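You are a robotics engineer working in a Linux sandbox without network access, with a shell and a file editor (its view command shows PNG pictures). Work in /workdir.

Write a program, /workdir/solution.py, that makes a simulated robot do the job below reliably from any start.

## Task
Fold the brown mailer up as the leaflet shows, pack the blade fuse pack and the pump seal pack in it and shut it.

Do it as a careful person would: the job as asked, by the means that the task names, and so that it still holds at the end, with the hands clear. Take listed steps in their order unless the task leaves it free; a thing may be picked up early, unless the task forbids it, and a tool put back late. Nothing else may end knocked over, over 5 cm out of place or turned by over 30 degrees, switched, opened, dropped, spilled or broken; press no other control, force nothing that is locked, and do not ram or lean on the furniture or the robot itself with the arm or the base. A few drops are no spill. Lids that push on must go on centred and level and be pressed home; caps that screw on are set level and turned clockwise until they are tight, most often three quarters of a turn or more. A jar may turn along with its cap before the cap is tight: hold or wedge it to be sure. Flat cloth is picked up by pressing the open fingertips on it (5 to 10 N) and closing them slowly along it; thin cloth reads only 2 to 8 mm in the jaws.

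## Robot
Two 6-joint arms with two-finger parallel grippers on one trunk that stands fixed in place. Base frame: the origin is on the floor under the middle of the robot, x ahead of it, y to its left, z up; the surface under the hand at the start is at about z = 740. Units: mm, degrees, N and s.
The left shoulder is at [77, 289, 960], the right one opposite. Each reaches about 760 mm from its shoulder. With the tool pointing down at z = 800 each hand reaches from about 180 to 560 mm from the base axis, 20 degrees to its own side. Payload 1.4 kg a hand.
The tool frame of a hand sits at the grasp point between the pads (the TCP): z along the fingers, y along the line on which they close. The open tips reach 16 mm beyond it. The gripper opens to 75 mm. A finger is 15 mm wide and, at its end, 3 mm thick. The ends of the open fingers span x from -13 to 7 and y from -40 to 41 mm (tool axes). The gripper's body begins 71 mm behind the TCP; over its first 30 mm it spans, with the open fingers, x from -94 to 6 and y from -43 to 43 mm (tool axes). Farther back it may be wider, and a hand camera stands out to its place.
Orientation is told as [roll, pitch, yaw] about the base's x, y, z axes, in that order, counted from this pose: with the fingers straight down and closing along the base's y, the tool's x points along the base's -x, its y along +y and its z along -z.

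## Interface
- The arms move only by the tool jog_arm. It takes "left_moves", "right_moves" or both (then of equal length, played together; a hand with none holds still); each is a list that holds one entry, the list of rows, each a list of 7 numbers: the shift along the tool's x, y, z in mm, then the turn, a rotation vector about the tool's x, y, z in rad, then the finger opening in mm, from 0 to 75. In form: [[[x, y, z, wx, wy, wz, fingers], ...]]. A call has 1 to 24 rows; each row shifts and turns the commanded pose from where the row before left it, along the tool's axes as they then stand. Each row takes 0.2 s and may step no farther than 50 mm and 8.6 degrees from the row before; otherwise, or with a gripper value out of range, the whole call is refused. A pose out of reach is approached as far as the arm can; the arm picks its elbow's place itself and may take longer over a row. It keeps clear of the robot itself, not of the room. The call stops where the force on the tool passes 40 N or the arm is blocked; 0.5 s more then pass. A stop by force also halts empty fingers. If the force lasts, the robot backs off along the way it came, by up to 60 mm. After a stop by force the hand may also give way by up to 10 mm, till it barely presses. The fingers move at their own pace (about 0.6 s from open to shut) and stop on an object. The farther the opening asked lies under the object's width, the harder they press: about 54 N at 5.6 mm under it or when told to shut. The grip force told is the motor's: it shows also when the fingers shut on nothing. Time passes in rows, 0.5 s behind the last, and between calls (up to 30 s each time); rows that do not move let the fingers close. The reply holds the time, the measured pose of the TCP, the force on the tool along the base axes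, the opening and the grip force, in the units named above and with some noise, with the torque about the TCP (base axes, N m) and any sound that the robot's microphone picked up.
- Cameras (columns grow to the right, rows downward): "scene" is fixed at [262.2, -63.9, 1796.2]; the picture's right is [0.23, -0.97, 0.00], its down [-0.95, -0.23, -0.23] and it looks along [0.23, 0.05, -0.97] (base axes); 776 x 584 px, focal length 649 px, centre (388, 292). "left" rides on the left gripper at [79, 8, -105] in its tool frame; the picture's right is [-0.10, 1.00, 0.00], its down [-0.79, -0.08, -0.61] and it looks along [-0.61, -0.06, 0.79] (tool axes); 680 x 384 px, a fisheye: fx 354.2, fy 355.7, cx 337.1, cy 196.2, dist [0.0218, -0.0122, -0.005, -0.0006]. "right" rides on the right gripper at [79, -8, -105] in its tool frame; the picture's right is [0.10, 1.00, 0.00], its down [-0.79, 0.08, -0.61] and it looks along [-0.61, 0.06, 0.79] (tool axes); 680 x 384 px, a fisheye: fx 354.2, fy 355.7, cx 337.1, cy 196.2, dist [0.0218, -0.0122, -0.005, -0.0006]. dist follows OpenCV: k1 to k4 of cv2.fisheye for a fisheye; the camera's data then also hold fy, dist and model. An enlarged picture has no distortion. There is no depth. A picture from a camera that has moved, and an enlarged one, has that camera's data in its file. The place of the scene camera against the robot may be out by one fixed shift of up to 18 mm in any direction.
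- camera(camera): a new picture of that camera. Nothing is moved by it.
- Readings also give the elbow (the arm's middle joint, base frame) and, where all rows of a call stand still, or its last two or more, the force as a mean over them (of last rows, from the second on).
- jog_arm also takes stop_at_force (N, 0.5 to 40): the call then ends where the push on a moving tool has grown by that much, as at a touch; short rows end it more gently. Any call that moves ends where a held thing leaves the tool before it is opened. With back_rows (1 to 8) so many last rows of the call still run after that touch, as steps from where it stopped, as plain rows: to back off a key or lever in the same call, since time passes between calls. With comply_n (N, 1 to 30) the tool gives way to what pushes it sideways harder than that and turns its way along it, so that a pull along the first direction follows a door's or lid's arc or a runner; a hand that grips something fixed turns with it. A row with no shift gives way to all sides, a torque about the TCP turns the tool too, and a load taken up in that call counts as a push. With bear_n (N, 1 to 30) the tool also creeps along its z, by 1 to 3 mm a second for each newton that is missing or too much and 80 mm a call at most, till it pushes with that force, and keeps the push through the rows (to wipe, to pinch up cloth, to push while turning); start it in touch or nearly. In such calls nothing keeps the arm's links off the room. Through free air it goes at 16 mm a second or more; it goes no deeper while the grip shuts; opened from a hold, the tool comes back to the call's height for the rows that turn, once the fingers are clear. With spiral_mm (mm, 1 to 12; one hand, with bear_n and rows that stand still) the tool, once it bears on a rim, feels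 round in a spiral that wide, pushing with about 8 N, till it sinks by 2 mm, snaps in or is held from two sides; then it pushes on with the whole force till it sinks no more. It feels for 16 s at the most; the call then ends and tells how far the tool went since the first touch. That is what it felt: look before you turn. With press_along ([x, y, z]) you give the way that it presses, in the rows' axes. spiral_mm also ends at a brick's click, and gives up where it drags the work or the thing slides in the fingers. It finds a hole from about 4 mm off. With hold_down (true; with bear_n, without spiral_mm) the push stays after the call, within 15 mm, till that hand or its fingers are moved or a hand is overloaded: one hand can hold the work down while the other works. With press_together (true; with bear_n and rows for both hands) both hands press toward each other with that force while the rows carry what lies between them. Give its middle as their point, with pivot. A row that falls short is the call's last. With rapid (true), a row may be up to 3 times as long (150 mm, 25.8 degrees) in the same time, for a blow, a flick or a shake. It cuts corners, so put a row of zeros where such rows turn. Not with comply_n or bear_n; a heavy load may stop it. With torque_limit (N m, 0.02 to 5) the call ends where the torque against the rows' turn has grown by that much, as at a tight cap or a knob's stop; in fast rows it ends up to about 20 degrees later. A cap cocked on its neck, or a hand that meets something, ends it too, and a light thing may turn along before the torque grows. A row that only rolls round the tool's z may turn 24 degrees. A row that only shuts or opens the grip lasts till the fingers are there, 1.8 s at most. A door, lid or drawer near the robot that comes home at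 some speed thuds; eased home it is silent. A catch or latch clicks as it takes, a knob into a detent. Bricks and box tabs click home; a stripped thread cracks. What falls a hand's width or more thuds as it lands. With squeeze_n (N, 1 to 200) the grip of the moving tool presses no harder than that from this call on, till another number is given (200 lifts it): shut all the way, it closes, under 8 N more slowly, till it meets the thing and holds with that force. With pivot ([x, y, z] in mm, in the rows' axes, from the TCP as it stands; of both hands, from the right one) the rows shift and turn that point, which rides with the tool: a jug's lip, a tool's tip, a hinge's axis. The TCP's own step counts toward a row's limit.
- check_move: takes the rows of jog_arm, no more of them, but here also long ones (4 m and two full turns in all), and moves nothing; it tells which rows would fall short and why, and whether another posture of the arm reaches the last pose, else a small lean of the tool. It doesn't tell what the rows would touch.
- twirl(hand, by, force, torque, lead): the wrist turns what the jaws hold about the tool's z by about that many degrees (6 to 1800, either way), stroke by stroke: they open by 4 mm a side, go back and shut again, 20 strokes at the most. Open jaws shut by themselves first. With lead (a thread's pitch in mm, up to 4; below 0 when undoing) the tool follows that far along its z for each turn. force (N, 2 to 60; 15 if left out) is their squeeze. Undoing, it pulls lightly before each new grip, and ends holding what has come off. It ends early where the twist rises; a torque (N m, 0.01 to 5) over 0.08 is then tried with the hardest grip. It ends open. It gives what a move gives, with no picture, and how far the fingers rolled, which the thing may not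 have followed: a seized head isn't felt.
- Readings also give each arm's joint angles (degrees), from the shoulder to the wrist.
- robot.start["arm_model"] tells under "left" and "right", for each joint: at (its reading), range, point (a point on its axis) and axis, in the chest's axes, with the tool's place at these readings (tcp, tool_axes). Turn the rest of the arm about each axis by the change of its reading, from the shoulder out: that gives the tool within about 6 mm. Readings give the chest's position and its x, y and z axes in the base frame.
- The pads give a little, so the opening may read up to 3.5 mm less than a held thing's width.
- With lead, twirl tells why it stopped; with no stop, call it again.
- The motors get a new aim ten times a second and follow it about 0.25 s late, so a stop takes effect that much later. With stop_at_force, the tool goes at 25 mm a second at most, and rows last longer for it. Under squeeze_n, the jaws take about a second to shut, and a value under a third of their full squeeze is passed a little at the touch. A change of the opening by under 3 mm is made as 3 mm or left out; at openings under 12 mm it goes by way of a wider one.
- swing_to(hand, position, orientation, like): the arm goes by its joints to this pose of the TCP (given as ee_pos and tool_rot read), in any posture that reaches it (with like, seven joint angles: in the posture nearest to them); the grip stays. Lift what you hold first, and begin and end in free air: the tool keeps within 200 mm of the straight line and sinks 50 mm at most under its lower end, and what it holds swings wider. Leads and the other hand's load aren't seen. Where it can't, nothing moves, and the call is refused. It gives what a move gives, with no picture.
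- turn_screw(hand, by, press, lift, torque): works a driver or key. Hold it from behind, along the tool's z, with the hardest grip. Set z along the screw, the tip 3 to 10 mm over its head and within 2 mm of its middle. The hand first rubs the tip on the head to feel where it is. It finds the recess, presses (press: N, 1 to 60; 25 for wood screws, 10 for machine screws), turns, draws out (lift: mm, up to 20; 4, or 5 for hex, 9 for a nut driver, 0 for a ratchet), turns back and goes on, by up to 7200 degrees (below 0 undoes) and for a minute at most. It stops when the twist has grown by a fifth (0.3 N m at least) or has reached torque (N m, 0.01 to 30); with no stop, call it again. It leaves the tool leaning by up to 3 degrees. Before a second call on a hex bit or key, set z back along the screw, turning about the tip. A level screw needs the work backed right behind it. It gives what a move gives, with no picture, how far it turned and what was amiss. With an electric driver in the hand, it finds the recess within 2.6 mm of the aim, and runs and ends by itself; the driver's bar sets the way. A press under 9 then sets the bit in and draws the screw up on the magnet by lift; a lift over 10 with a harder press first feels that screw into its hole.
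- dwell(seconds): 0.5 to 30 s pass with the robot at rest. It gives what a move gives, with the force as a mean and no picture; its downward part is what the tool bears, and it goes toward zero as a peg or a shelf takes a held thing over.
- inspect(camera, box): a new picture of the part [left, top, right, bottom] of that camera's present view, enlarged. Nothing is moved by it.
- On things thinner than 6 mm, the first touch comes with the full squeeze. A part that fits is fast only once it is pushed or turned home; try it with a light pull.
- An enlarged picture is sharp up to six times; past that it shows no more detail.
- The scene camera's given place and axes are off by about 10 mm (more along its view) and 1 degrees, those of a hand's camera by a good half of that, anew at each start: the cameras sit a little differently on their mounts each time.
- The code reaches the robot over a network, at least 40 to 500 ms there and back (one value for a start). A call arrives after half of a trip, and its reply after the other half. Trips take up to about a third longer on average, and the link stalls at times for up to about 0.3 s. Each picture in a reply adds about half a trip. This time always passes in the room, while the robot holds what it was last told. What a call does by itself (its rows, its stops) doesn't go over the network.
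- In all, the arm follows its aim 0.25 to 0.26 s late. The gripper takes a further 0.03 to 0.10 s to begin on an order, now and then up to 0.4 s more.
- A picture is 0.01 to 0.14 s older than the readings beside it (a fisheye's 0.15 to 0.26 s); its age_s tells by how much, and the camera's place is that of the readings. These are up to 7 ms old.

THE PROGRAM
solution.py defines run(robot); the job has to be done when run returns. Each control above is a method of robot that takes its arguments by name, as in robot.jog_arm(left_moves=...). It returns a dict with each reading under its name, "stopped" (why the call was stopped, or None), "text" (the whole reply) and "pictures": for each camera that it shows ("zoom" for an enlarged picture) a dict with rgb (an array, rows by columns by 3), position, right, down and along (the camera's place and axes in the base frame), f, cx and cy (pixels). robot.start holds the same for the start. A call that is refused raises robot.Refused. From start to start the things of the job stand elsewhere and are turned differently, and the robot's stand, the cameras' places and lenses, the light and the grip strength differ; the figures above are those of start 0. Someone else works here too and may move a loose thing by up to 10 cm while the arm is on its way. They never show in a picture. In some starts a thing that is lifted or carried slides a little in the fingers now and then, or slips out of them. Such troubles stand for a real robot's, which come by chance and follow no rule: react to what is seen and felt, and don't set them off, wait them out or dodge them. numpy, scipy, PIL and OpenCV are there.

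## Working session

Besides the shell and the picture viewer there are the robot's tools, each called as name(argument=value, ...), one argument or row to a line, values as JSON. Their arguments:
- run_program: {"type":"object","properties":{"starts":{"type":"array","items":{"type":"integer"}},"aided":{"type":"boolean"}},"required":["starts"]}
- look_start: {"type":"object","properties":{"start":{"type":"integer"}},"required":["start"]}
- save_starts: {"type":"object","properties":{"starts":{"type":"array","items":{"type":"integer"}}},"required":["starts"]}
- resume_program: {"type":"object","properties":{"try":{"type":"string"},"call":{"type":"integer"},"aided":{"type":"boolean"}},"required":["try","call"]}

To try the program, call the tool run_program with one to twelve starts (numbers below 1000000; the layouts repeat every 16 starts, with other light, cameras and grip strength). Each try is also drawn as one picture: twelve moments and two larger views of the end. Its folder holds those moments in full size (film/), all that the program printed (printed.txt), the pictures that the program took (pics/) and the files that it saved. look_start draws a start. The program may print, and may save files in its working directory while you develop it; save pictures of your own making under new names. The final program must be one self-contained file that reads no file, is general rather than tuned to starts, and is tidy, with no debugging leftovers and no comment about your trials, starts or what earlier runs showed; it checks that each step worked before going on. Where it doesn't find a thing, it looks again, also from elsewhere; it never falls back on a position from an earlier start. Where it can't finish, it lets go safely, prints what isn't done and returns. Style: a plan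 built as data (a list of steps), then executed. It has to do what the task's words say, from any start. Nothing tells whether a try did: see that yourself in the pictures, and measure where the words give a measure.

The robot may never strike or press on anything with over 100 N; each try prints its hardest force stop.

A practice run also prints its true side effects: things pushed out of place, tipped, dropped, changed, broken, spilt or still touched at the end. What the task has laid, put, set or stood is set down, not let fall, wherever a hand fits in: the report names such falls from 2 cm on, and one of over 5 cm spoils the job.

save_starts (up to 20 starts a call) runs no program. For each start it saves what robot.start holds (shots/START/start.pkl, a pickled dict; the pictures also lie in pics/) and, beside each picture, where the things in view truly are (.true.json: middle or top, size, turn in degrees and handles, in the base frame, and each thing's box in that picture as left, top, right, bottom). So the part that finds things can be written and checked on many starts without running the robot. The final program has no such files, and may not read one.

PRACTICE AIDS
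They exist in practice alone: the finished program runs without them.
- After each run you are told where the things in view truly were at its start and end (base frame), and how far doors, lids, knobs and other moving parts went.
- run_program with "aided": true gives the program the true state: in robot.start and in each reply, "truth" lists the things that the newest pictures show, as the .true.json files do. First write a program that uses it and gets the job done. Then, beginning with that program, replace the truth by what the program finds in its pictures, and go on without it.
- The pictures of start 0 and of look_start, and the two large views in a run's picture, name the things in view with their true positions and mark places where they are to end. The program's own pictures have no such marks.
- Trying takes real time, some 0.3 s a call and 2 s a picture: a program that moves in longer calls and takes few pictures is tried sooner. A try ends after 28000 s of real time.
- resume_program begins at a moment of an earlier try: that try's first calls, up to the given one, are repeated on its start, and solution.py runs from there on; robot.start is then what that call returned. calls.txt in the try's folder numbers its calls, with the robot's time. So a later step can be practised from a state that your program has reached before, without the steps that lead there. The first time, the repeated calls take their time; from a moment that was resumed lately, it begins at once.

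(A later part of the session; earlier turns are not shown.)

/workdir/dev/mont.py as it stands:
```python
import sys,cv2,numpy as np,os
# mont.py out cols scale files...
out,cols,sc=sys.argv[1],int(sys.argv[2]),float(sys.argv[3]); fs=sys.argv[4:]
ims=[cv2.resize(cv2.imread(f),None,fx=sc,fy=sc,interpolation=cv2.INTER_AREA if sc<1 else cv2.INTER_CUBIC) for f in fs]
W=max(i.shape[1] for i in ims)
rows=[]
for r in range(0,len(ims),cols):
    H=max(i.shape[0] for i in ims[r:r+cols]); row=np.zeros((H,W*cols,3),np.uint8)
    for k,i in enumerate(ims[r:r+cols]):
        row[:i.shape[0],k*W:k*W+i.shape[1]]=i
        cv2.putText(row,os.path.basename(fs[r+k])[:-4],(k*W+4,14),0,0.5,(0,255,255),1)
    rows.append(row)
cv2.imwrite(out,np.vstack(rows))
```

```bash
cd /workdir && cat dev/model.py dev/flatfit.py
```

```text
import cv2
TH=2.7
def mirror(P): return [(-u,v) for u,v in P[::-1]]
def both(P): return P+mirror(P)
EAR=[(95,59.6),(143.5,59.6),(147.6,63.8),(147.6,101.3),(122.8,115.5),(95,117.4)]
WING=[(86.8,121.8),(96.2,123),(104,126.2),(113.2,132.5),(123,142.2),(132.4,154.2),(140.8,168),(140.8,202.8),(86.8,222.4)]
flip=lambda P:[(u,-v) for u,v in P[::-1]]
# name: parent, point on the crease, crease axis, outline
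PANELS={'base':(None,None,None,both([(98.3,-56.5),(98.3,56.5)])),
 'F':('base',(0,-56.5),(-1,0),both([(0,-108.7),(5.7,-110.2),(9.5,-114.2),(11.5,-119.5),(95.8,-119.5),(95.8,-56.5)])[:-1]),
 'B':('base',(0,56.5),(1,0),both([(95.8,56.5),(95.8,120.0)])),
 'lid':('B',(0,119.6),(1,0),both([(87.8,119.6),(87.8,229.2)])),
 'tuck':('lid',(0,229.2),(1,0),both([(82.2,229.2),(82.2,263.6),(80.8,270.5),(75.5,278.4),(68.5,282.9),(61.5,284.4)]))}
for S,s in(('R',1),('L',-1)):
    m=(lambda P:P) if s>0 else mirror
    PANELS['eF'+S]=('F',(95*s,0),(0,-s),m(flip(EAR)))
    PANELS['eB'+S]=('B',(95*s,0),(0,-s),m(EAR))
    PANELS['w'+S]=('lid',(86.8*s,0),(0,-s),m(WING))
    PANELS['o'+S]=('base',(98.3*s,0),(0,-s),m([(98.3,-56.7),(104.5,-58.2),(162.3,-58.2),(162.3,58.2),(104.5,58.2),(98.3,56.7)]))
    PANELS['t'+S]=('o'+S,(161.3*s,0),(0,-s),m([(161.3,-54),(168.1,-54),(168.1,54),(161.3,54)]))
    PANELS['i'+S]=('t'+S,(168.1*s,0),(0,-s),m([(168.1,-53.8),(229.7,-50.8),(229.7,-41),(232.6,-38.4),(232.6,-20.8),(229.7,-18),(229.7,18),(232.6,20.8),(232.6,38.4),(229.7,41),(229.7,50.8),(168.1,53.8)]))
def panel_frames(ang):
    T={'base':(np.eye(3),np.zeros(3))}
    for n,(par,pt,ax,_) in PANELS.items():
        if par is None: continue
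        R,t=T[par]; Q=Rot.from_rotvec(np.radians(ang.get(n,0))*np.array([*ax,0.])).as_matrix(); c=np.array([*pt,TH/2])
        T[n]=(R@Q,t+R@(c-Q@c))
    return T
def cam_pose(c): return np.array(c['position'],float),np.c_[c['right'],c['down'],c['along']]
def project(c,X):
    """camera-frame points to pixels"""
    x,y,z=X[...,0],X[...,1],X[...,2]
    if c.get('model')=='fisheye':
        r=np.hypot(x,y)+1e-9; t=np.arctan2(r,z); k=c['dist']; t2=np.minimum(t,1.3)**2
        s=t*(1+t2*(k[0]+t2*(k[1]+t2*(k[2]+t2*k[3]))))/r
    else: s=1/np.maximum(z,1e-3)
    return np.stack([c['cx']+c['f']*x*s,c['cy']+c.get('fy',c['f'])*y*s],-1)
def rays(c,px):
    px=np.asarray(px,float); x=(px[...,0]-c['cx'])/c['f']; y=(px[...,1]-c['cy'])/c.get('fy',c['f'])
    if c.get('model')=='fisheye':
        d=np.hypot(x,y)+1e-9; t=d.copy(); k=c['dist']
        for _ in range(5): t2=t*t; t=d/(1+t2*(k[0]+t2*(k[1]+t2*(k[2]+t2*k[3]))))
        return np.stack([x*np.sin(t)/d,y*np.sin(t)/d,np.cos(t)],-1)
    v=np.stack([x,y,np.ones_like(x)],-1); return v/np.linalg.norm(v,axis=-1,keepdims=True)
from scipy.optimize import least_squares
def flat_outline():
    pts=[];nrm=[]
    polys={n:np.float32(p[3]) for n,p in PANELS.items()}
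    for n,P in polys.items():
        for a,b in zip(P,np.roll(P,-1,0)):
            L=np.linalg.norm(b-a)
            if L<4: continue
            d=(b-a)/L;o=np.array([d[1],-d[0]]);k=int(np.ceil(L/5))
            for t in (np.arange(k)+.5)/k:
                p=a+(b-a)*t
                if all(cv2.pointPolygonTest(Q,tuple(map(float,p+o*e)),False)<0 for Q in polys.values() for e in(2,5,9)): pts.append([*p,TH]);nrm.append([*o,0])
    return np.array(pts),np.array(nrm)
OP,ON=flat_outline()
def fit_flat(c,p,R,dbg=None):
    """p,R: camera pose in the mailer frame"""
    im=cv2.GaussianBlur(c['rgb'].astype('f'),(0,0),0.7); br=im[...,0]-im[...,2]; lum=im.mean(2); ch=br/(lum+20)
    for rng in(45,30,18,10,6,4,3):
        x=project(c,(OP-p)@R);n=project(c,(OP+ON-p)@R)-x;n/=np.linalg.norm(n,axis=1,keepdims=True)
        t=project(c,(OP+np.cross([0,0,1],ON)-p)@R)-x;t/=np.linalg.norm(t,axis=1,keepdims=True);m=np.c_[t[:,1],-t[:,0]];n=m*np.sign((m*n).sum(1))[:,None]
        s=np.arange(-rng-5,rng+5.1,.5);X=(x[:,None]+s[:,None]*n[:,None]).astype('f')
        B=cv2.remap(br,X[...,0],X[...,1],1,borderValue=np.nan);Lm=cv2.remap(lum,X[...,0],X[...,1],1)
        G=(B[:,8:-12]-B[:,12:-8])*(Lm[:,20:]>70)*(Lm[:,:-20]>70);G=np.nan_to_num(G);k=np.argmax(G*(1-0.3*np.abs(s[10:-10])/rng),1);ok=(G[np.arange(len(k)),k]>10)&(k>0)&(k<G.shape[1]-1)
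        i=np.where(ok)[0];k=k[i];a,b,d=G[i,k-1],G[i,k],G[i,k+1];off=s[10:-10][k]+.25*np.clip((a-d)/(a-2*b+d-1e-6),-1,1)
        tg=x[i]+n[i]*off[:,None]
        def res(z): return np.r_[((project(c,(OP[i]-p-z[:3])@(Rot.from_rotvec(z[3:]/150).as_matrix()@R))-tg)*n[i]).sum(1),z*0.01*rng]
        z=least_squares(res,np.zeros(6),loss='cauchy',f_scale=rng/5).x;r=res(z)[:-6];p=p+z[:3];R=Rot.from_rotvec(z[3:]/150).as_matrix()@R
    if dbg is not None:
        o=c['rgb'][...,::-1].copy()
        for a in project(c,(OP-p)@R): cv2.circle(o,tuple(map(int,np.round(a))),1,(0,0,255),-1)
        dbg.append(o)
    return p,R,(np.abs(r)<1).sum(),np.median(np.abs(r))
def finger_tips(imgs,count):
    lum=np.max([i.mean(2) for i in imgs],0)[90:230,170:520].astype('f'); S=4
    lum=cv2.resize(cv2.GaussianBlur(lum,(0,0),0.6),None,fx=S,fy=S,interpolation=cv2.INTER_CUBIC)
    thr,_=cv2.threshold(np.clip(lum,0,255).astype(np.uint8),0,255,cv2.THRESH_OTSU)
    n,lab,st,_=cv2.connectedComponentsWithStats((lum<thr).astype(np.uint8))
    out=[]
    for k in 1+np.argsort(-st[1:,4])[:count]:
        y,x=np.nonzero(lab==k); top=y.min(); m=(y>=top+1*S)&(y<=top+3*S)
        out.append([(x[m].mean()+.5)/S-.5+170,(top+.5)/S-.5+90])
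    return np.array(sorted(out))
```

```bash
cd /workdir && cat dev/arm.py dev/exp.py dev/core.py dev/build.sh
```

```text
LOG=[]
FRICTION=np.array([.33,1.25,.85,.9,.65,.6]); BIAS=np.array([0,-.08,-.2,.05,0,0]); KP=np.radians([80,80,80,10,10,10])
TIP=np.array([1.,0,16])
def joint_axes(h,q):
    s=1 if h=='left' else -1
    p,R,(S,E,P,W)=fk(h,q); a=np.radians(q[0]); r=np.array([np.cos(a),-s*np.sin(a),0]); n=np.cross(UP,r)
    return np.array([-s*UP,n,n,n,s*np.cross(n,unit(P-W))*1.0,-s*R[:,2]]),np.array([S-20*r,S,E,P,W,W]),p,R
def torques(h,q,force,at):
    A,P,p,R=joint_axes(h,q); return (A*np.cross((p+R@at-P)/1000,force)).sum(1)
def gravity(h,q):
    A,P,p,R=joint_axes(h,q); t=np.zeros(6)
    for m,c,last in ((1.2,(P[1]+P[2])/2,2),(1.,(P[2]+P[3])/2,3),(.45,P[3],3),(.4,P[4],4),(.75,p+R@[-44,0,-90],6)):
        t[:last]+=(A*np.cross((c-P)/1000,[0,0,-9.81*m])).sum(1)[:last]
    return t
class Arm:
    def __init__(s,h,r):
        s.h=h; s.offset=np.zeros(6); s.sag=np.array([0,.06,.1,.25,.3,0]); s.slack=np.array([.2,.04,0,.02,.08,.07]); s.fric=FRICTION.copy(); s.bias=BIAS.copy()
        s.dir=np.zeros(6); s.read(r); s.resync(); s.gap=min(75.,r[h+'_finger_gap'])
        p,R=cam_pose(r['pictures'][h]); s.cam_p=s.raw[1].T@(p-s.raw[0]); s.cam_R=Rot.from_matrix(s.raw[1].T@R).as_matrix(); s.cam0=s.cam_p.copy(),s.cam_R.copy()
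    def read(s,r):
        s.raw=np.array(r[s.h+'_ee_pos'],float),rpy2R(r[s.h+'_tool_rot']); s.q=ik(s.h,*s.raw)[0]
        s.force=np.array(r[s.h+'_contact_force']); s.width=r[s.h+'_finger_gap']
    def resync(s): s.cmd=s.raw; s.aim=s.pose(); s.push=np.zeros(3)
    def flex(s,q,d): return s.offset+s.sag*gravity(s.h,q)-s.slack*d
    def pose(s): return fk(s.h,s.q+s.flex(s.q,s.dir))[:2]
    def camera(s): p,R=s.pose(); return p+R@s.cam_p,R@s.cam_R
    def rows(s,way):
        """way: list of (p,R,gap,push) -> jog rows"""
        q0=s.q+s.flex(s.q,s.dir); prev=ik(s.h,*s.aim)[0]; d=s.dir.copy(); out=[]; p0,R0=s.cmd; dirs=[]
        for k,(p,R,g,push) in enumerate(way):
            q,m=ik(s.h,p,R)
            if m<-1 and k==len(way)-1: print('IK!',s.h,q,round(m))
            lead=q0 if k==0 else prev
            d=np.where(np.abs(q-lead)>(.12 if k==0 else .015),np.sign(q-lead),d); prev=q
            t=torques(s.h,q,push[:3],push[3:]) if push is not None else np.zeros(6)
            qc=q-s.flex(q,d)+s.bias+s.fric*d+t/KP
            p1,R1,_=fk(s.h,qc); out.append([*(R0.T@(p1-p0)),*rotvec(R0.T@R1),g]); p0,R0=p1,R1; dirs.append((d,(p1,R1),(p,R),g,np.zeros(3) if push is None else push[:3]))
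        return out,dirs
    def line(s,p1,R1=None,g=None,step=30,push=None,start=None,n=None,at=TIP,push0=None):
        p0,R0=start or s.aim; R1=R0 if R1 is None else R1; g=s.gap if g is None else g
        rv=rotvec(R0.T@R1); a,b=p0+R0@at,p1+R1@at
        n=n or int(max(1,np.ceil(np.linalg.norm(b-a)/step),np.ceil(np.linalg.norm(rv)/min(.11,step/100))))
        out=[]; f0=getattr(s,'push',np.zeros(3)) if push0 is None else push0; f1=np.zeros(3) if push is None else push
        n=max(n,int(np.ceil(np.linalg.norm((f1-f0)*[1,1,.3])/1.2)))
        for k in range(1,n+1): R=R0@rot(rv*k/n); out.append((a+(b-a)*k/n-R@at,R,g,np.r_[f0+(f1-f0)*k/n,at]))
        return out
def split(rows):
    """rows that are too long are halved; returns for each row of the hands' lists the number of parts"""
    return max(int(np.ceil(max(np.linalg.norm(r[:3])/48,np.linalg.norm(r[3:6])/.145,1e-6))) for r in rows)
def parts(r,n):
    Q=rot(np.array(r[3:6])/n); v=np.array(r[:3])/n; out=[]
    for _ in range(n): out.append([*map(float,v),*map(float,np.array(r[3:6])/n),float(r[6])]); v=Q.T@v
    return out
class Rig:
    def __init__(s,robot):
        s.robot=robot; s.last=robot.start; s.arms={h:Arm(h,s.last) for h in('left','right')}
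    def take(s,r):
        s.last=r
        for a in s.arms.values(): a.read(r)
        for l in r['text'].split('\n'):
            if not l.startswith(('time','left_','right_','chest','left joints','right joints','stops so far')): print('   >>',l)
        return r
    def play(s,ways,**kw):
        n=max(map(len,ways.values())); plan={h:s.arms[h].rows(w+[w[-1]]*(n-len(w))) for h,w in ways.items()}; k=0
        while k<n:
            moves={h:[] for h in plan}; used=0
            while k<n:
                m=split([plan[h][0][k] for h in plan])
                if used+m>24: break
                for h in plan: moves[h]+=parts(plan[h][0][k],m)
                used+=m; k+=1
            r=s.take(s.robot.jog_arm(**{h+'_moves':[m] for h,m in moves.items()},**kw))
            for h in plan: a=s.arms[h]; a.dir,a.cmd,a.aim,a.gap,a.push=plan[h][1][k-1]
            if not r['stopped']:
                for h in plan: LOG.append((h,s.arms[h].q.copy(),ik(h,*s.arms[h].cmd)[0],np.array(r[h+'_contact_force']),np.array(r[h+'_wrist_torque']),s.arms[h].dir.copy()))
            if r['stopped']:
                for h in plan: s.arms[h].resync()
                return False
        return True
    def go(s,h,p,R=None,g=None,step=30,push=None,n=None,**kw): return s.play({h:s.arms[h].line(p,R,g,step,push,n=n)},**kw)
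    def wait(s,t): s.take(s.robot.dwell(seconds=t))
    def shot(s,cam):
        r=s.robot.camera(camera=cam); s.truth=r.get('truth'); return r['pictures'][cam]
def calibrate(arms,obs,tips,O,yaw):
    """obs: per arm a list of (q,dir,camera place,camera axes in the blank's frame)"""
    H=list(obs); prior=[np.r_[a.offset*0,a.cam0[0],np.zeros(3),a.sag[1:5],a.slack[0]] for a in (arms[h] for h in H)]
    sig=np.r_[[1.,1.5,1.5,2.5,2,3],[8]*3,[.5]*3,[.08,.12,.3,.5],.08]; G={h:[gravity(h,o[0]) for o in obs[h]] for h in H}
    def res(z,raw=False):
        r=[];fit=[]; M=rotz(z[-1]); o=np.array([z[-3],z[-2],TABLE])
        for i,h in enumerate(H):
            a=arms[h]; x=z[17*i:17*i+17]; sag=np.r_[0,x[12:16],0]; slack=np.r_[x[16],a.slack[1:]]; cR=rot(np.radians(x[9:12]))@a.cam0[1]
            for (q,d,cp,cr),g in zip(obs[h],G[h]):
                p,R,_=fk(h,q+x[:6]+sag*g-slack*d); Rt=M@cr@cR.T; pt=o+M@cp-Rt@x[6:9]
                fit.append(np.r_[p+R@TIP-pt-Rt@TIP,np.degrees(rotvec(R@Rt.T))*3])
            c,px,P=tips[h]; r.append(((project(c,(P-x[6:9])@cR)-px)*2).ravel()); r.append((x-prior[i])/sig*.5)
        if raw: return np.array(fit),r[::2]
        return np.r_[np.ravel(fit),np.concatenate(r)]
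    z=least_squares(res,np.r_[np.concatenate(prior),O[:2],yaw],loss='soft_l1',f_scale=1.5).x
    for i,h in enumerate(H):
        a=arms[h]; x=z[17*i:17*i+17]; a.offset=x[:6]; a.cam_p=x[6:9]; a.cam_R=rot(np.radians(x[9:12]))@a.cam0[1]; a.sag=np.r_[0,x[12:16],0]; a.slack[0]=x[16]
        a.aim=a.pose(); print('cal',h,np.round(x,2).tolist())
    f,t=res(z,True); print('cal rms',np.sqrt((f**2).mean(0)).round(2).tolist(),t,'mailer',z[-3:])
    return np.array([z[-3],z[-2],TABLE]),z[-1]
SHORT={'left front ear':'eFL','right front ear':'eFR','left back ear':'eBL','right back ear':'eBR','front wall':'F','back wall':'B','left outer wall':'oL','right outer wall':'oR','left wall top':'tL','right wall top':'tR','left inner wall':'iL','right inner wall':'iR','lid':'lid','left lid wing':'wL','right lid wing':'wR','tuck flap':'tuck'}
SIDE={'left':-1,'right':1}; OTHER={'left':'right','right':'left'}
class Counter:
    def __init__(s,robot,n=0): s._r=robot; s.n=n; s.start=robot.start; s.Refused=robot.Refused; s.log=[]
    def __getattr__(s,k):
        f=getattr(s._r,k)
        def g(**a):
            r=f(**a); s.n+=1; return r
        return g
class Exp(Rig):
    def __init__(s,robot,state=None):
        robot=Counter(robot); s.T={}; s.ang={}
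        if state is None:
            super().__init__(robot); s.upd(s.last.get('truth')); s.setframe()
        else:
            d=pickle.loads(base64.b64decode(state)); arms=d.pop('arms'); robot.n=d.pop('n'); s.__dict__.update(d); s.robot=robot; s.last=robot.start; s.arms={}
            for h,v in arms.items(): a=s.arms[h]=Arm.__new__(Arm); a.__dict__.update(v)
    def save(s,name):
        d={k:v for k,v in s.__dict__.items() if k not in('robot','last','arms','truth')}; d['n']=s.robot.n; d['arms']={h:a.__dict__ for h,a in s.arms.items()}
        pickle.dump(d,open(f'ck_{name}.pkl','wb')); print('CHECKPOINT',name,'call',s.robot.n)
    def upd(s,tr):
        s.seen=[]
        for t in tr or []:
            s.T[t['name']]=t; s.seen.append(t['name'])
            if 'now' in t: s.ang[SHORT[t['name'][13:]]]=t['now']
    def setframe(s):
        m=s.T['brown mailer']; s.O=np.array([*m['centre'][:2],740.]); s.yaw=m['yaw']
    @property
    def M(s): return rotz(s.yaw)
    def W(s,tip,z,x,off=TIP):
        R=s.M@frame(z,x); return s.O+s.M@np.array(tip,float)-R@np.array(off,float),R
    def tip(s,h,off=TIP):
        p,R=s.arms[h].pose(); return s.M.T@(p+R@off-s.O)
    def way(s,h,pts,step=30,push=None):
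        """pts: list of dict(tip,z,x,g,step,push,off); missing keys carry over"""
        a=s.arms[h]; start=a.aim; out=[]; f0=None; g=a.gap; R=s.M.T@start[1]; z,x=R[:,2],R[:,0]; off=TIP
        for w in pts:
            z=w.get('z',z); x=w.get('x',x); g=w.get('g',g); step=w.get('step',step); push=w.get('push',push); off=w.get('off',off)
            p,R=s.W(w['tip'],z,x,off); out+=a.line(p,R,g,step,None if push is None else s.M@np.array(push,float),start,w.get('n'),np.array(off,float),f0); start=(p,R); f0=out[-1][3][:3]
        return out
    def to(s,h,tip,z=None,x=None,**k):
        kw={n:k.pop(n) for n in list(k) if n not in('g','step','push','off','n')}
        w=dict(tip=tip,**k)
        if z is not None: w.update(z=z,x=x)
        return s.play({h:s.way(h,[w])},**kw)
    def path(s,h,pts,**kw): return s.play({h:s.way(h,pts)},**kw)
    def st(s,tag,h=None,pic=None):
        s.upd(s.last.get('truth'))
        for c in (pic or '').split(): s.shot(c); s.upd(s.truth)
        m=s.T['brown mailer']; out=[]
        a=' '.join(f"{SHORT.get(n[13:],n[13:])}={s.T[n]['now']:.0f}" for n in s.seen if 'now' in s.T[n] and abs(s.T[n]['now'])>0.5)
        for k in (h or '').split():
            A=s.arms[k]; out+=[k[0],s.tip(k),'e',s.M.T@(A.pose()[0]+A.pose()[1]@TIP-A.aim[0]-A.aim[1]@TIP),'F',A.force@s.M,'g',A.width]
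        print(f'#{s.robot.n}',tag,'|',a,'| M',*[int(v) for v in m['centre']],int(m['yaw']),m['tilt'],'|',*out)
    def park(s,h,g=0): return s.arms[h].line(np.array([270,-SIDE[h]*430,940.]),rpy2R([0,0,-SIDE[h]*25]),g,45)
    def calib(s):
        obs={}; tips={}
        for h,sd in SIDE.items():
            a=s.arms[h]; s.play({OTHER[h]:s.park(OTHER[h])}); obs[h]=[]; ims={0:[],75:[]}
            for tip,z,x,g in (((60,-20,110),(0,0,-1),(0,-1,0),75),((30,10,70),(-.2,0,-1),(-1,-.2,0),75),((130,60,70),(-.9,.2,-1),(-.3,-1,0),75),((150,-10,60),(-1,0,-1),(1,-.3,0),0),
                              ((100,-60,60),(-.4,.5,-1),(1,-.5,0),0),((70,60,80),(-.2,.8,-1),(0,-1,0),0),((20,20,60),(-.7,.1,-1),(-.2,1,0),0),((60,40,90),(-.2,-.2,-1),(.4,-1,0),75)):
                m=np.array([sd,1,1]); p,R=s.W(tip*m,z*m,x*m); q,mg=ik(h,p,R)
                if mg<5 or fk(h,q)[2][3][0]<225: print('skip',h,tip,q); continue
                s.play({h:a.line(p,R,g,40)+[(p,R,g,None)]*3}); c=s.shot(h); cp,cR=a.camera()
                cp,cR,n,e=fit_flat(c,s.M.T@(cp-s.O),s.M.T@cR); ims[g].append(c['rgb'])
                if n>80 and e<.4: obs[h].append((a.q.copy(),a.dir.copy(),cp,cR))
                else: print('bad fit',n,e)
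            tips[h]=({k:v for k,v in c.items() if k!='rgb'},np.r_[finger_tips(ims[75],2),finger_tips(ims[0],1)],np.array([[6.5,-39,16],[6.5,39,16],[6.5,0,16]]))
        s.O,s.yaw=calibrate(s.arms,obs,tips,s.O,s.yaw); s.caldata=(obs,tips)
def felt(A,h,at):
    a=A.arms[h]; q=a.q; J=np.array([torques(h,q,e,at) for e in np.eye(3)]).T; t=KP*(ik(h,*a.cmd)[0]-q-BIAS-FRICTION*a.dir); w=1/(KP*FRICTION)
    return np.linalg.lstsq(J*w[:,None],t*w,rcond=None)[0]@A.M
def hold(A,o,at,z,x=(0,-1,0),N=20):
    at=np.array([*at,0.]); A.path(o,[dict(tip=at+UP*50,z=z,x=x,g=0),dict(tip=at+UP*10,step=15),dict(tip=at,step=3)]); A.to(o,A.tip(o)-UP*2,push=-UP*N)
def unhold(A,o,up=60):
    p=A.tip(o); A.path(o,[dict(tip=p,push=-UP*2),dict(tip=p+UP*8,push=None,step=4),dict(tip=p+UP*up,step=20)])
import numpy as np, cv2, pickle, base64, json
from scipy.optimize import least_squares
from scipy.spatial.transform import Rotation as Rot
np.set_printoptions(precision=1,suppress=True,linewidth=200)
DOWN=np.diag([-1.,1,-1]); UP=np.array([0,0,1.]); TABLE=740.
def rpy2R(a): return Rot.from_euler('xyz',a,degrees=True).as_matrix()@DOWN
def R2rpy(R): return Rot.from_matrix(R@DOWN.T).as_euler('xyz',degrees=True)
def unit(v): v=np.asarray(v,float); return v/np.linalg.norm(v)
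def rot(v): return Rot.from_rotvec(v).as_matrix()
def rotvec(R): return Rot.from_matrix(R).as_rotvec()
def rotz(a): return rot([0,0,np.radians(a)])
def frame(z,x):
    z=unit(z); x=unit(np.array(x,float)-z*np.dot(x,z)); return np.c_[x,np.cross(z,x),z]
#!/bin/bash
# build.sh experiment.py [checkpoint.pkl]
cd /workdir; cat dev/core.py dev/kin.py dev/model.py dev/flatfit.py dev/arm.py dev/exp.py $EXTRA > solution.py
if [ -n "$2" ]; then echo "STATE='$(base64 -w0 $2)'" >> solution.py; else echo "STATE=None" >> solution.py; fi
cat $1 >> solution.py; python3 -m py_compile solution.py
```

View /workdir/start0/pics/000_scene.png

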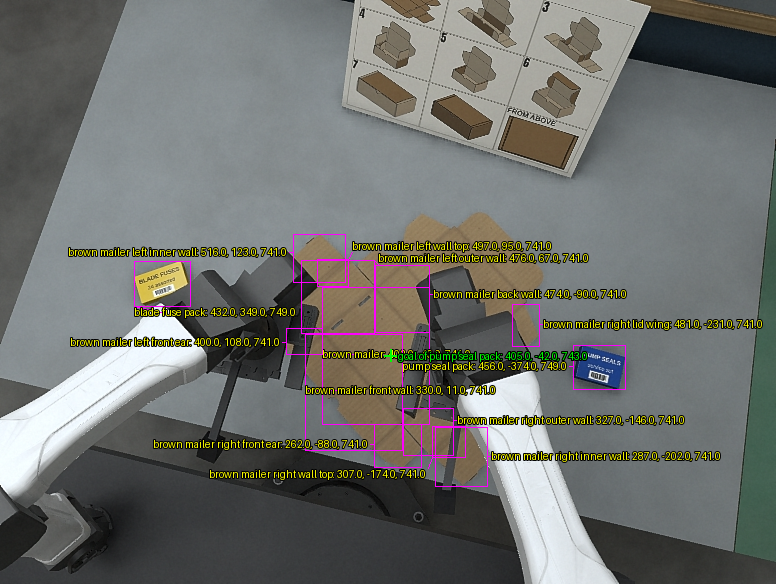

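```bash
cd /workdir && cat old/e11.py; cat old/e9.py; ls pics | head -50; ls runs/021_start12 runs/021_start12/*; cat shots/12/pics/*scene*.true.json | head -c 3000; nproc; free -g
```

```text
def run(robot):
    A=Exp(robot,STATE)
    for h in('right',):
      o=OTHER[h]; sd=SIDE[h]; m=np.array([sd,1,1]); hold(A,o,[-30*sd,10],[.55*sd,0,-1],N=25)
      F=([75,-56.5,0],[0,-1,0],63,[1,0,0])
      for c,out,L,x,tilt,P,step,n in((*F,8,3.5,2,'F'),(*F,8,5.5,2,'F'),(*F,8,8,2,'F')):
        c=np.array(c,float)*m; out=np.array(out,float)*m; x=x*m; t=np.radians(tilt); z=-UP*np.cos(t)-out*np.sin(t); R=frame(z,x); off=np.array([1,30*np.sign(R[:,1]@out),16]); log=[]
        def W(r,w,**k): return dict(tip=c+out*r+UP*w,z=z,x=x,off=off,**k)
        def go(*pts):
            A.path(h,pts); A.upd(A.last.get('truth')); p=A.tip(h,off)-c; log.append(f'({p[0]:.0f},{p@out:.1f},{p[2]:.1f}|{A.ang.get(n,0):.1f}|{felt(A,h,off)[1:]})'); return p@out,p[2]
        go(W(L+3,50,g=60)); A.shot(h); log=[]; r,w0=go(W(L+3,8,step=10),W(L+3,-1,step=2))
        for f in(3,5,7):
            r,w=go(W(L,w0-3,step=2,push=-out*f))
            if r<L-.5: break
        a=A.arms[h]; a.aim=a.pose()
        arc=lambda a: W(r*np.cos(a),w+r*np.sin(a),step=step,push=-P*(out*np.cos(a)+UP*np.sin(a)))
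        for b in np.radians([0,2,4,6,8,10,13,16,20,25,30,40]):
            if go(arc(b))[0]<r*np.cos(b)-12: break
        A.st('end'); go(W(L+10,50,step=10)); print(h,n,tilt,P,step,*log)
        if A.ang['F']>5: break
    A.save('F')
def run(robot):
    A=Exp(robot,STATE)
    h,el,v,f='right',29,-80,4
    sd=SIDE[h]; o=OTHER[h]; m=np.array([sd,1,1]); e=np.radians(el); off=np.array([1,-38.5*sd,16])
    A.to(o,[-50*sd,0,50],np.array([.6,0.1,-1])*m,[0,-1,0],g=0); A.to(o,[-50*sd,0,8],step=15); A.to(o,[-50*sd,0,-1],step=3,push=[0,0,-16])
    z=np.array([-np.cos(e),0,-np.sin(e)])*m; x=[0,-1,0]
    def to(u,w,**k): A.to(h,[u*sd,v,w],z,x,off=off,**k)
    def st(t,pic=None): A.st(t+f' tip {A.tip(h,off)} F {A.arms[h].force@A.M}',None,pic)
    to(158,40,g=75); to(158,8,step=10); to(156,0,step=2,push=[0,0,-1])
    to(147,0,step=2,push=[-f*sd,0,-1])
    for a in(4,8,14,22,32,45,60,75):
        r=np.radians(a); to(95+52*np.cos(r),52*np.sin(r),step=3,push=[-f*sd*np.cos(r),0,-f*np.sin(r)])
    st('top',h); to(165,55,step=12); st('rel',h)
    z=[-.6,0,-1]; off=TIP; v=-85
    to(170,40,g=0); to(160,8,step=10); A.save('ear')
    to(138,8,step=4); st('under'); to(128,25,step=4); st('up')
    for u,w in((95,38),(75,32),(60,22),(55,10)):
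        to(110,35,step=6); to(u,w,step=4); st(f'push{u}'); to(110,35,step=4); st('back'); to(145,35,step=10); st('rel',h); A.wait(8); st('rel8')
    pickle.dump(LOG,open('log.pkl','wb'))
runs/021_start12/calls.txt
runs/021_start12/ck_F.pkl
runs/021_start12/film.png
runs/021_start12/printed.txt
runs/021_start12/solution.py

runs/021_start12:
calls.txt
ck_F.pkl
film
film.png
pics
printed.txt
solution.py

runs/021_start12/film:
00_42s.png
01_52s.png
02_59s.png
03_65s.png
04_70s.png
05_76s.png
06_81s.png
07_86s.png
08_94s.png
09_100s.png
10_106s.png
11_109s.png

runs/021_start12/pics:
039_right.json
039_right.png
053_right.json
053_right.png
073_right.json
073_right.png
{"time_s": 0.0, "things": [{"name": "brown mailer", "centre": [423.0, -52.0, 741.0], "size": [196.0, 113.0, 3.0], "yaw": -79.0, "tilt": 0, "foot_top_z": [740.0, 743.0], "box": [380, 243, 458, 334]}, {"name": "blade fuse pack", "centre": [403.0, 315.0, 749.0], "size": [80.0, 48.0, 18.0], "yaw": -10.0, "tilt": 0, "foot_top_z": [740.0, 758.0], "box": [314, 174, 342, 190]}, {"name": "brown mailer inside", "top": [427.0, -51.0, 743.0], "size": [152.0, 86.0], "yaw": -79.0}, {"name": "pump seal pack", "centre": [416.0, -358.0, 749.0], "size": [70.0, 52.0, 19.0], "yaw": -89.0, "tilt": 0, "foot_top_z": [740.0, 759.0], "box": [491, 380, 532, 422]}, {"name": "brown mailer right front ear", "centre": [360.0, -186.0, 741.0], "handles": [[368.0, -204.0, 741.0]], "moves": "turns", "axis": [-0.98, -0.19, 0.0], "pivot": [354.0, -162.0, 741.0], "now": -0.0, "shut_open": [90.0, 0.0], "box": [428, 335, 443, 357]}, {"name": "brown mailer left front ear", "centre": [316.0, 50.0, 741.0], "handles": [[316.0, 70.0, 741.0]], "moves": "turns", "axis": [0.98, 0.19, 0.0], "pivot": [318.0, 25.0, 741.0], "now": -0.0, "shut_open": [90.0, 0.0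], "box": [352, 264, 380, 296]}, {"name": "brown mailer left wall top", "centre": [393.0, 110.0, 741.0], "moves": "turns", "axis": [0.98, 0.19, 0.0], "pivot": [393.0, 107.0, 741.0], "now": 0.0, "shut_open": [90.0, 0.0], "box": [360, 240, 379, 257]}, {"name": "brown mailer left outer wall", "centre": [399.0, 76.0, 741.0], "moves": "turns", "axis": [0.98, 0.19, 0.0], "pivot": [405.0, 45.0, 741.0], "now": -0.0, "shut_open": [90.0, 0.0], "box": [360, 228, 413, 276]}, {"name": "brown mailer left inner wall", "centre": [386.0, 144.0, 741.0], "handles": [[382.0, 167.0, 741.0]], "moves": "turns", "axis": [0.98, 0.19, 0.0], "pivot": [392.0, 113.0, 741.0], "now": 0.0, "shut_open": [90.0, 0.0], "box": [342, 220, 381, 256]}, {"name": "brown mailer right outer wall", "centre": [447.0, -180.0, 741.0], "moves": "turns", "axis": [-0.98, -0.19, 0.0], "pivot": [442.0, -148.0, 741.0], "now": -0.0, "shut_open": [90.0, 0.0]}, {"name": "brown mailer right wall top", "centre": [454.0, -214.0, 741.0], "moves": "turns", "axis": [-0.98, -0.19, 0.0], "pivot": [453.0, -210.0, 741.0], "now": 0.0, "shut_open": [90.0, 0.0]}, {"name": "brown mailer front wall", "centre": [337.0, -68.0, 741.0], "moves": "turns", "axis": [-0.19, 0.98, 0.0], "pivot": [368.0, -62.0, 741.0], "now": 0.0, "shut_open": [90.0, 0.0], "box": [362, 277, 442, 353]}, {"name": "brown mailer right inner wall", "centre": [460.0, -248.0, 741.0], "handles": [[465.0, -270.0, 741.0]], "moves": "turns", "axis": [-0.98, -0.19, 0.0], "pivot": [455.0, -217.0, 741.0], "now": 0.0, "shut_open": [90.0, 0.0], "box": [478, 337, 519, 374]}, {"name": "brown mailer left back ear", "centre": [486.0, 82.0, 741.0], "handles": [[479.0, 101.0, 741.0]], "moves": "turns", "axis": [0.98, 0.19, 0.0], "pivot": [493.0, 58.0, 741.0], "now": 0.0, "shut_open": [90.0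, 0.0], "box": [400, 217, 432, 243]}, {"name": "brown mailer right back 2
               total        used        free      shared  buff/cache   available
Mem:               3           0           3           0           0           3
Swap:              0           0           0
```

```bash
cd /workdir && ls runs/*/pics | grep -i zoom | head; for d in runs/*; do ls $d/pics/*zoom*.png 2>/dev/null; done | head -20; cat shots/12/pics/*scene*.true.json | python3 -c "
import json,sys
d=json.load(sys.stdin)
for t in d['things']: print({k:v for k,v in t.items() if k not in ('box','axis','pivot','moves','now')})"
```

```text
004_zoom.json
004_zoom.png
005_zoom.json
005_zoom.png
004_zoom.json
004_zoom.png
005_zoom.json
005_zoom.png
006_zoom.json
006_zoom.png
runs/002_start1/pics/004_zoom.png
runs/002_start1/pics/005_zoom.png
runs/003_start1/pics/004_zoom.png
runs/003_start1/pics/005_zoom.png
runs/003_start1/pics/006_zoom.png
runs/003_start1/pics/007_zoom.png
runs/003_start1/pics/008_zoom.png
runs/003_start1/pics/009_zoom.png
runs/003_start1/pics/010_zoom.png
runs/003_start1/pics/011_zoom.png
runs/003_start1/pics/012_zoom.png
runs/003_start1/pics/013_zoom.png
runs/003_start1/pics/014_zoom.png
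runs/003_start1/pics/016_zoom.png
runs/003_start1/pics/017_zoom.png
runs/003_start1/pics/018_zoom.png
runs/003_start1/pics/019_zoom.png
runs/003_start1/pics/020_zoom.png
runs/005_start3/pics/005_zoom.png
runs/005_start3/pics/009_zoom.png
{'name': 'brown mailer', 'centre': [423.0, -52.0, 741.0], 'size': [196.0, 113.0, 3.0], 'yaw': -79.0, 'tilt': 0, 'foot_top_z': [740.0, 743.0]}
{'name': 'blade fuse pack', 'centre': [403.0, 315.0, 749.0], 'size': [80.0, 48.0, 18.0], 'yaw': -10.0, 'tilt': 0, 'foot_top_z': [740.0, 758.0]}
{'name': 'brown mailer inside', 'top': [427.0, -51.0, 743.0], 'size': [152.0, 86.0], 'yaw': -79.0}
{'name': 'pump seal pack', 'centre': [416.0, -358.0, 749.0], 'size': [70.0, 52.0, 19.0], 'yaw': -89.0, 'tilt': 0, 'foot_top_z': [740.0, 759.0]}
{'name': 'brown mailer right front ear', 'centre': [360.0, -186.0, 741.0], 'handles': [[368.0, -204.0, 741.0]], 'shut_open': [90.0, 0.0]}
{'name': 'brown mailer left front ear', 'centre': [316.0, 50.0, 741.0], 'handles': [[316.0, 70.0, 741.0]], 'shut_open': [90.0, 0.0]}
{'name': 'brown mailer left wall top', 'centre': [393.0, 110.0, 741.0], 'shut_open': [90.0, 0.0]}
{'name': 'brown mailer left outer wall', 'centre': [399.0, 76.0, 741.0], 'shut_open': [90.0, 0.0]}
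{'name': 'brown mailer left inner wall', 'centre': [386.0, 144.0, 741.0], 'handles': [[382.0, 167.0, 741.0]], 'shut_open': [90.0, 0.0]}
{'name': 'brown mailer right outer wall', 'centre': [447.0, -180.0, 741.0], 'shut_open': [90.0, 0.0]}
{'name': 'brown mailer right wall top', 'centre': [454.0, -214.0, 741.0], 'shut_open': [90.0, 0.0]}
{'name': 'brown mailer front wall', 'centre': [337.0, -68.0, 741.0], 'shut_open': [90.0, 0.0]}
{'name': 'brown mailer right inner wall', 'centre': [460.0, -248.0, 741.0], 'handles': [[465.0, -270.0, 741.0]], 'shut_open': [90.0, 0.0]}
{'name': 'brown mailer left back ear', 'centre': [486.0, 82.0, 741.0], 'handles': [[479.0, 101.0, 741.0]], 'shut_open': [90.0, 0.0]}
{'name': 'brown mailer right back ear', 'centre': [531.0, -154.0, 741.0], 'handles': [[531.0, -173.0, 741.0]], 'shut_open': [90.0, 0.0]}
{'name': 'brown mailer back wall', 'centre': [510.0, -35.0, 741.0], 'shut_open': [90.0, 0.0]}
```

```bash
cd /workdir && python3 dev/mont.py /tmp/l.png 3 0.6 runs/002_start1/pics/004_zoom.png runs/002_start1/pics/005_zoom.png runs/003_start1/pics/004_zoom.png runs/003_start1/pics/005_zoom.png runs/003_start1/pics/006_zoom.png runs/003_start1/pics/007_zoom.png runs/003_start1/pics/008_zoom.png runs/003_start1/pics/009_zoom.png runs/003_start1/pics/010_zoom.png
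```

```text
(no output)
```

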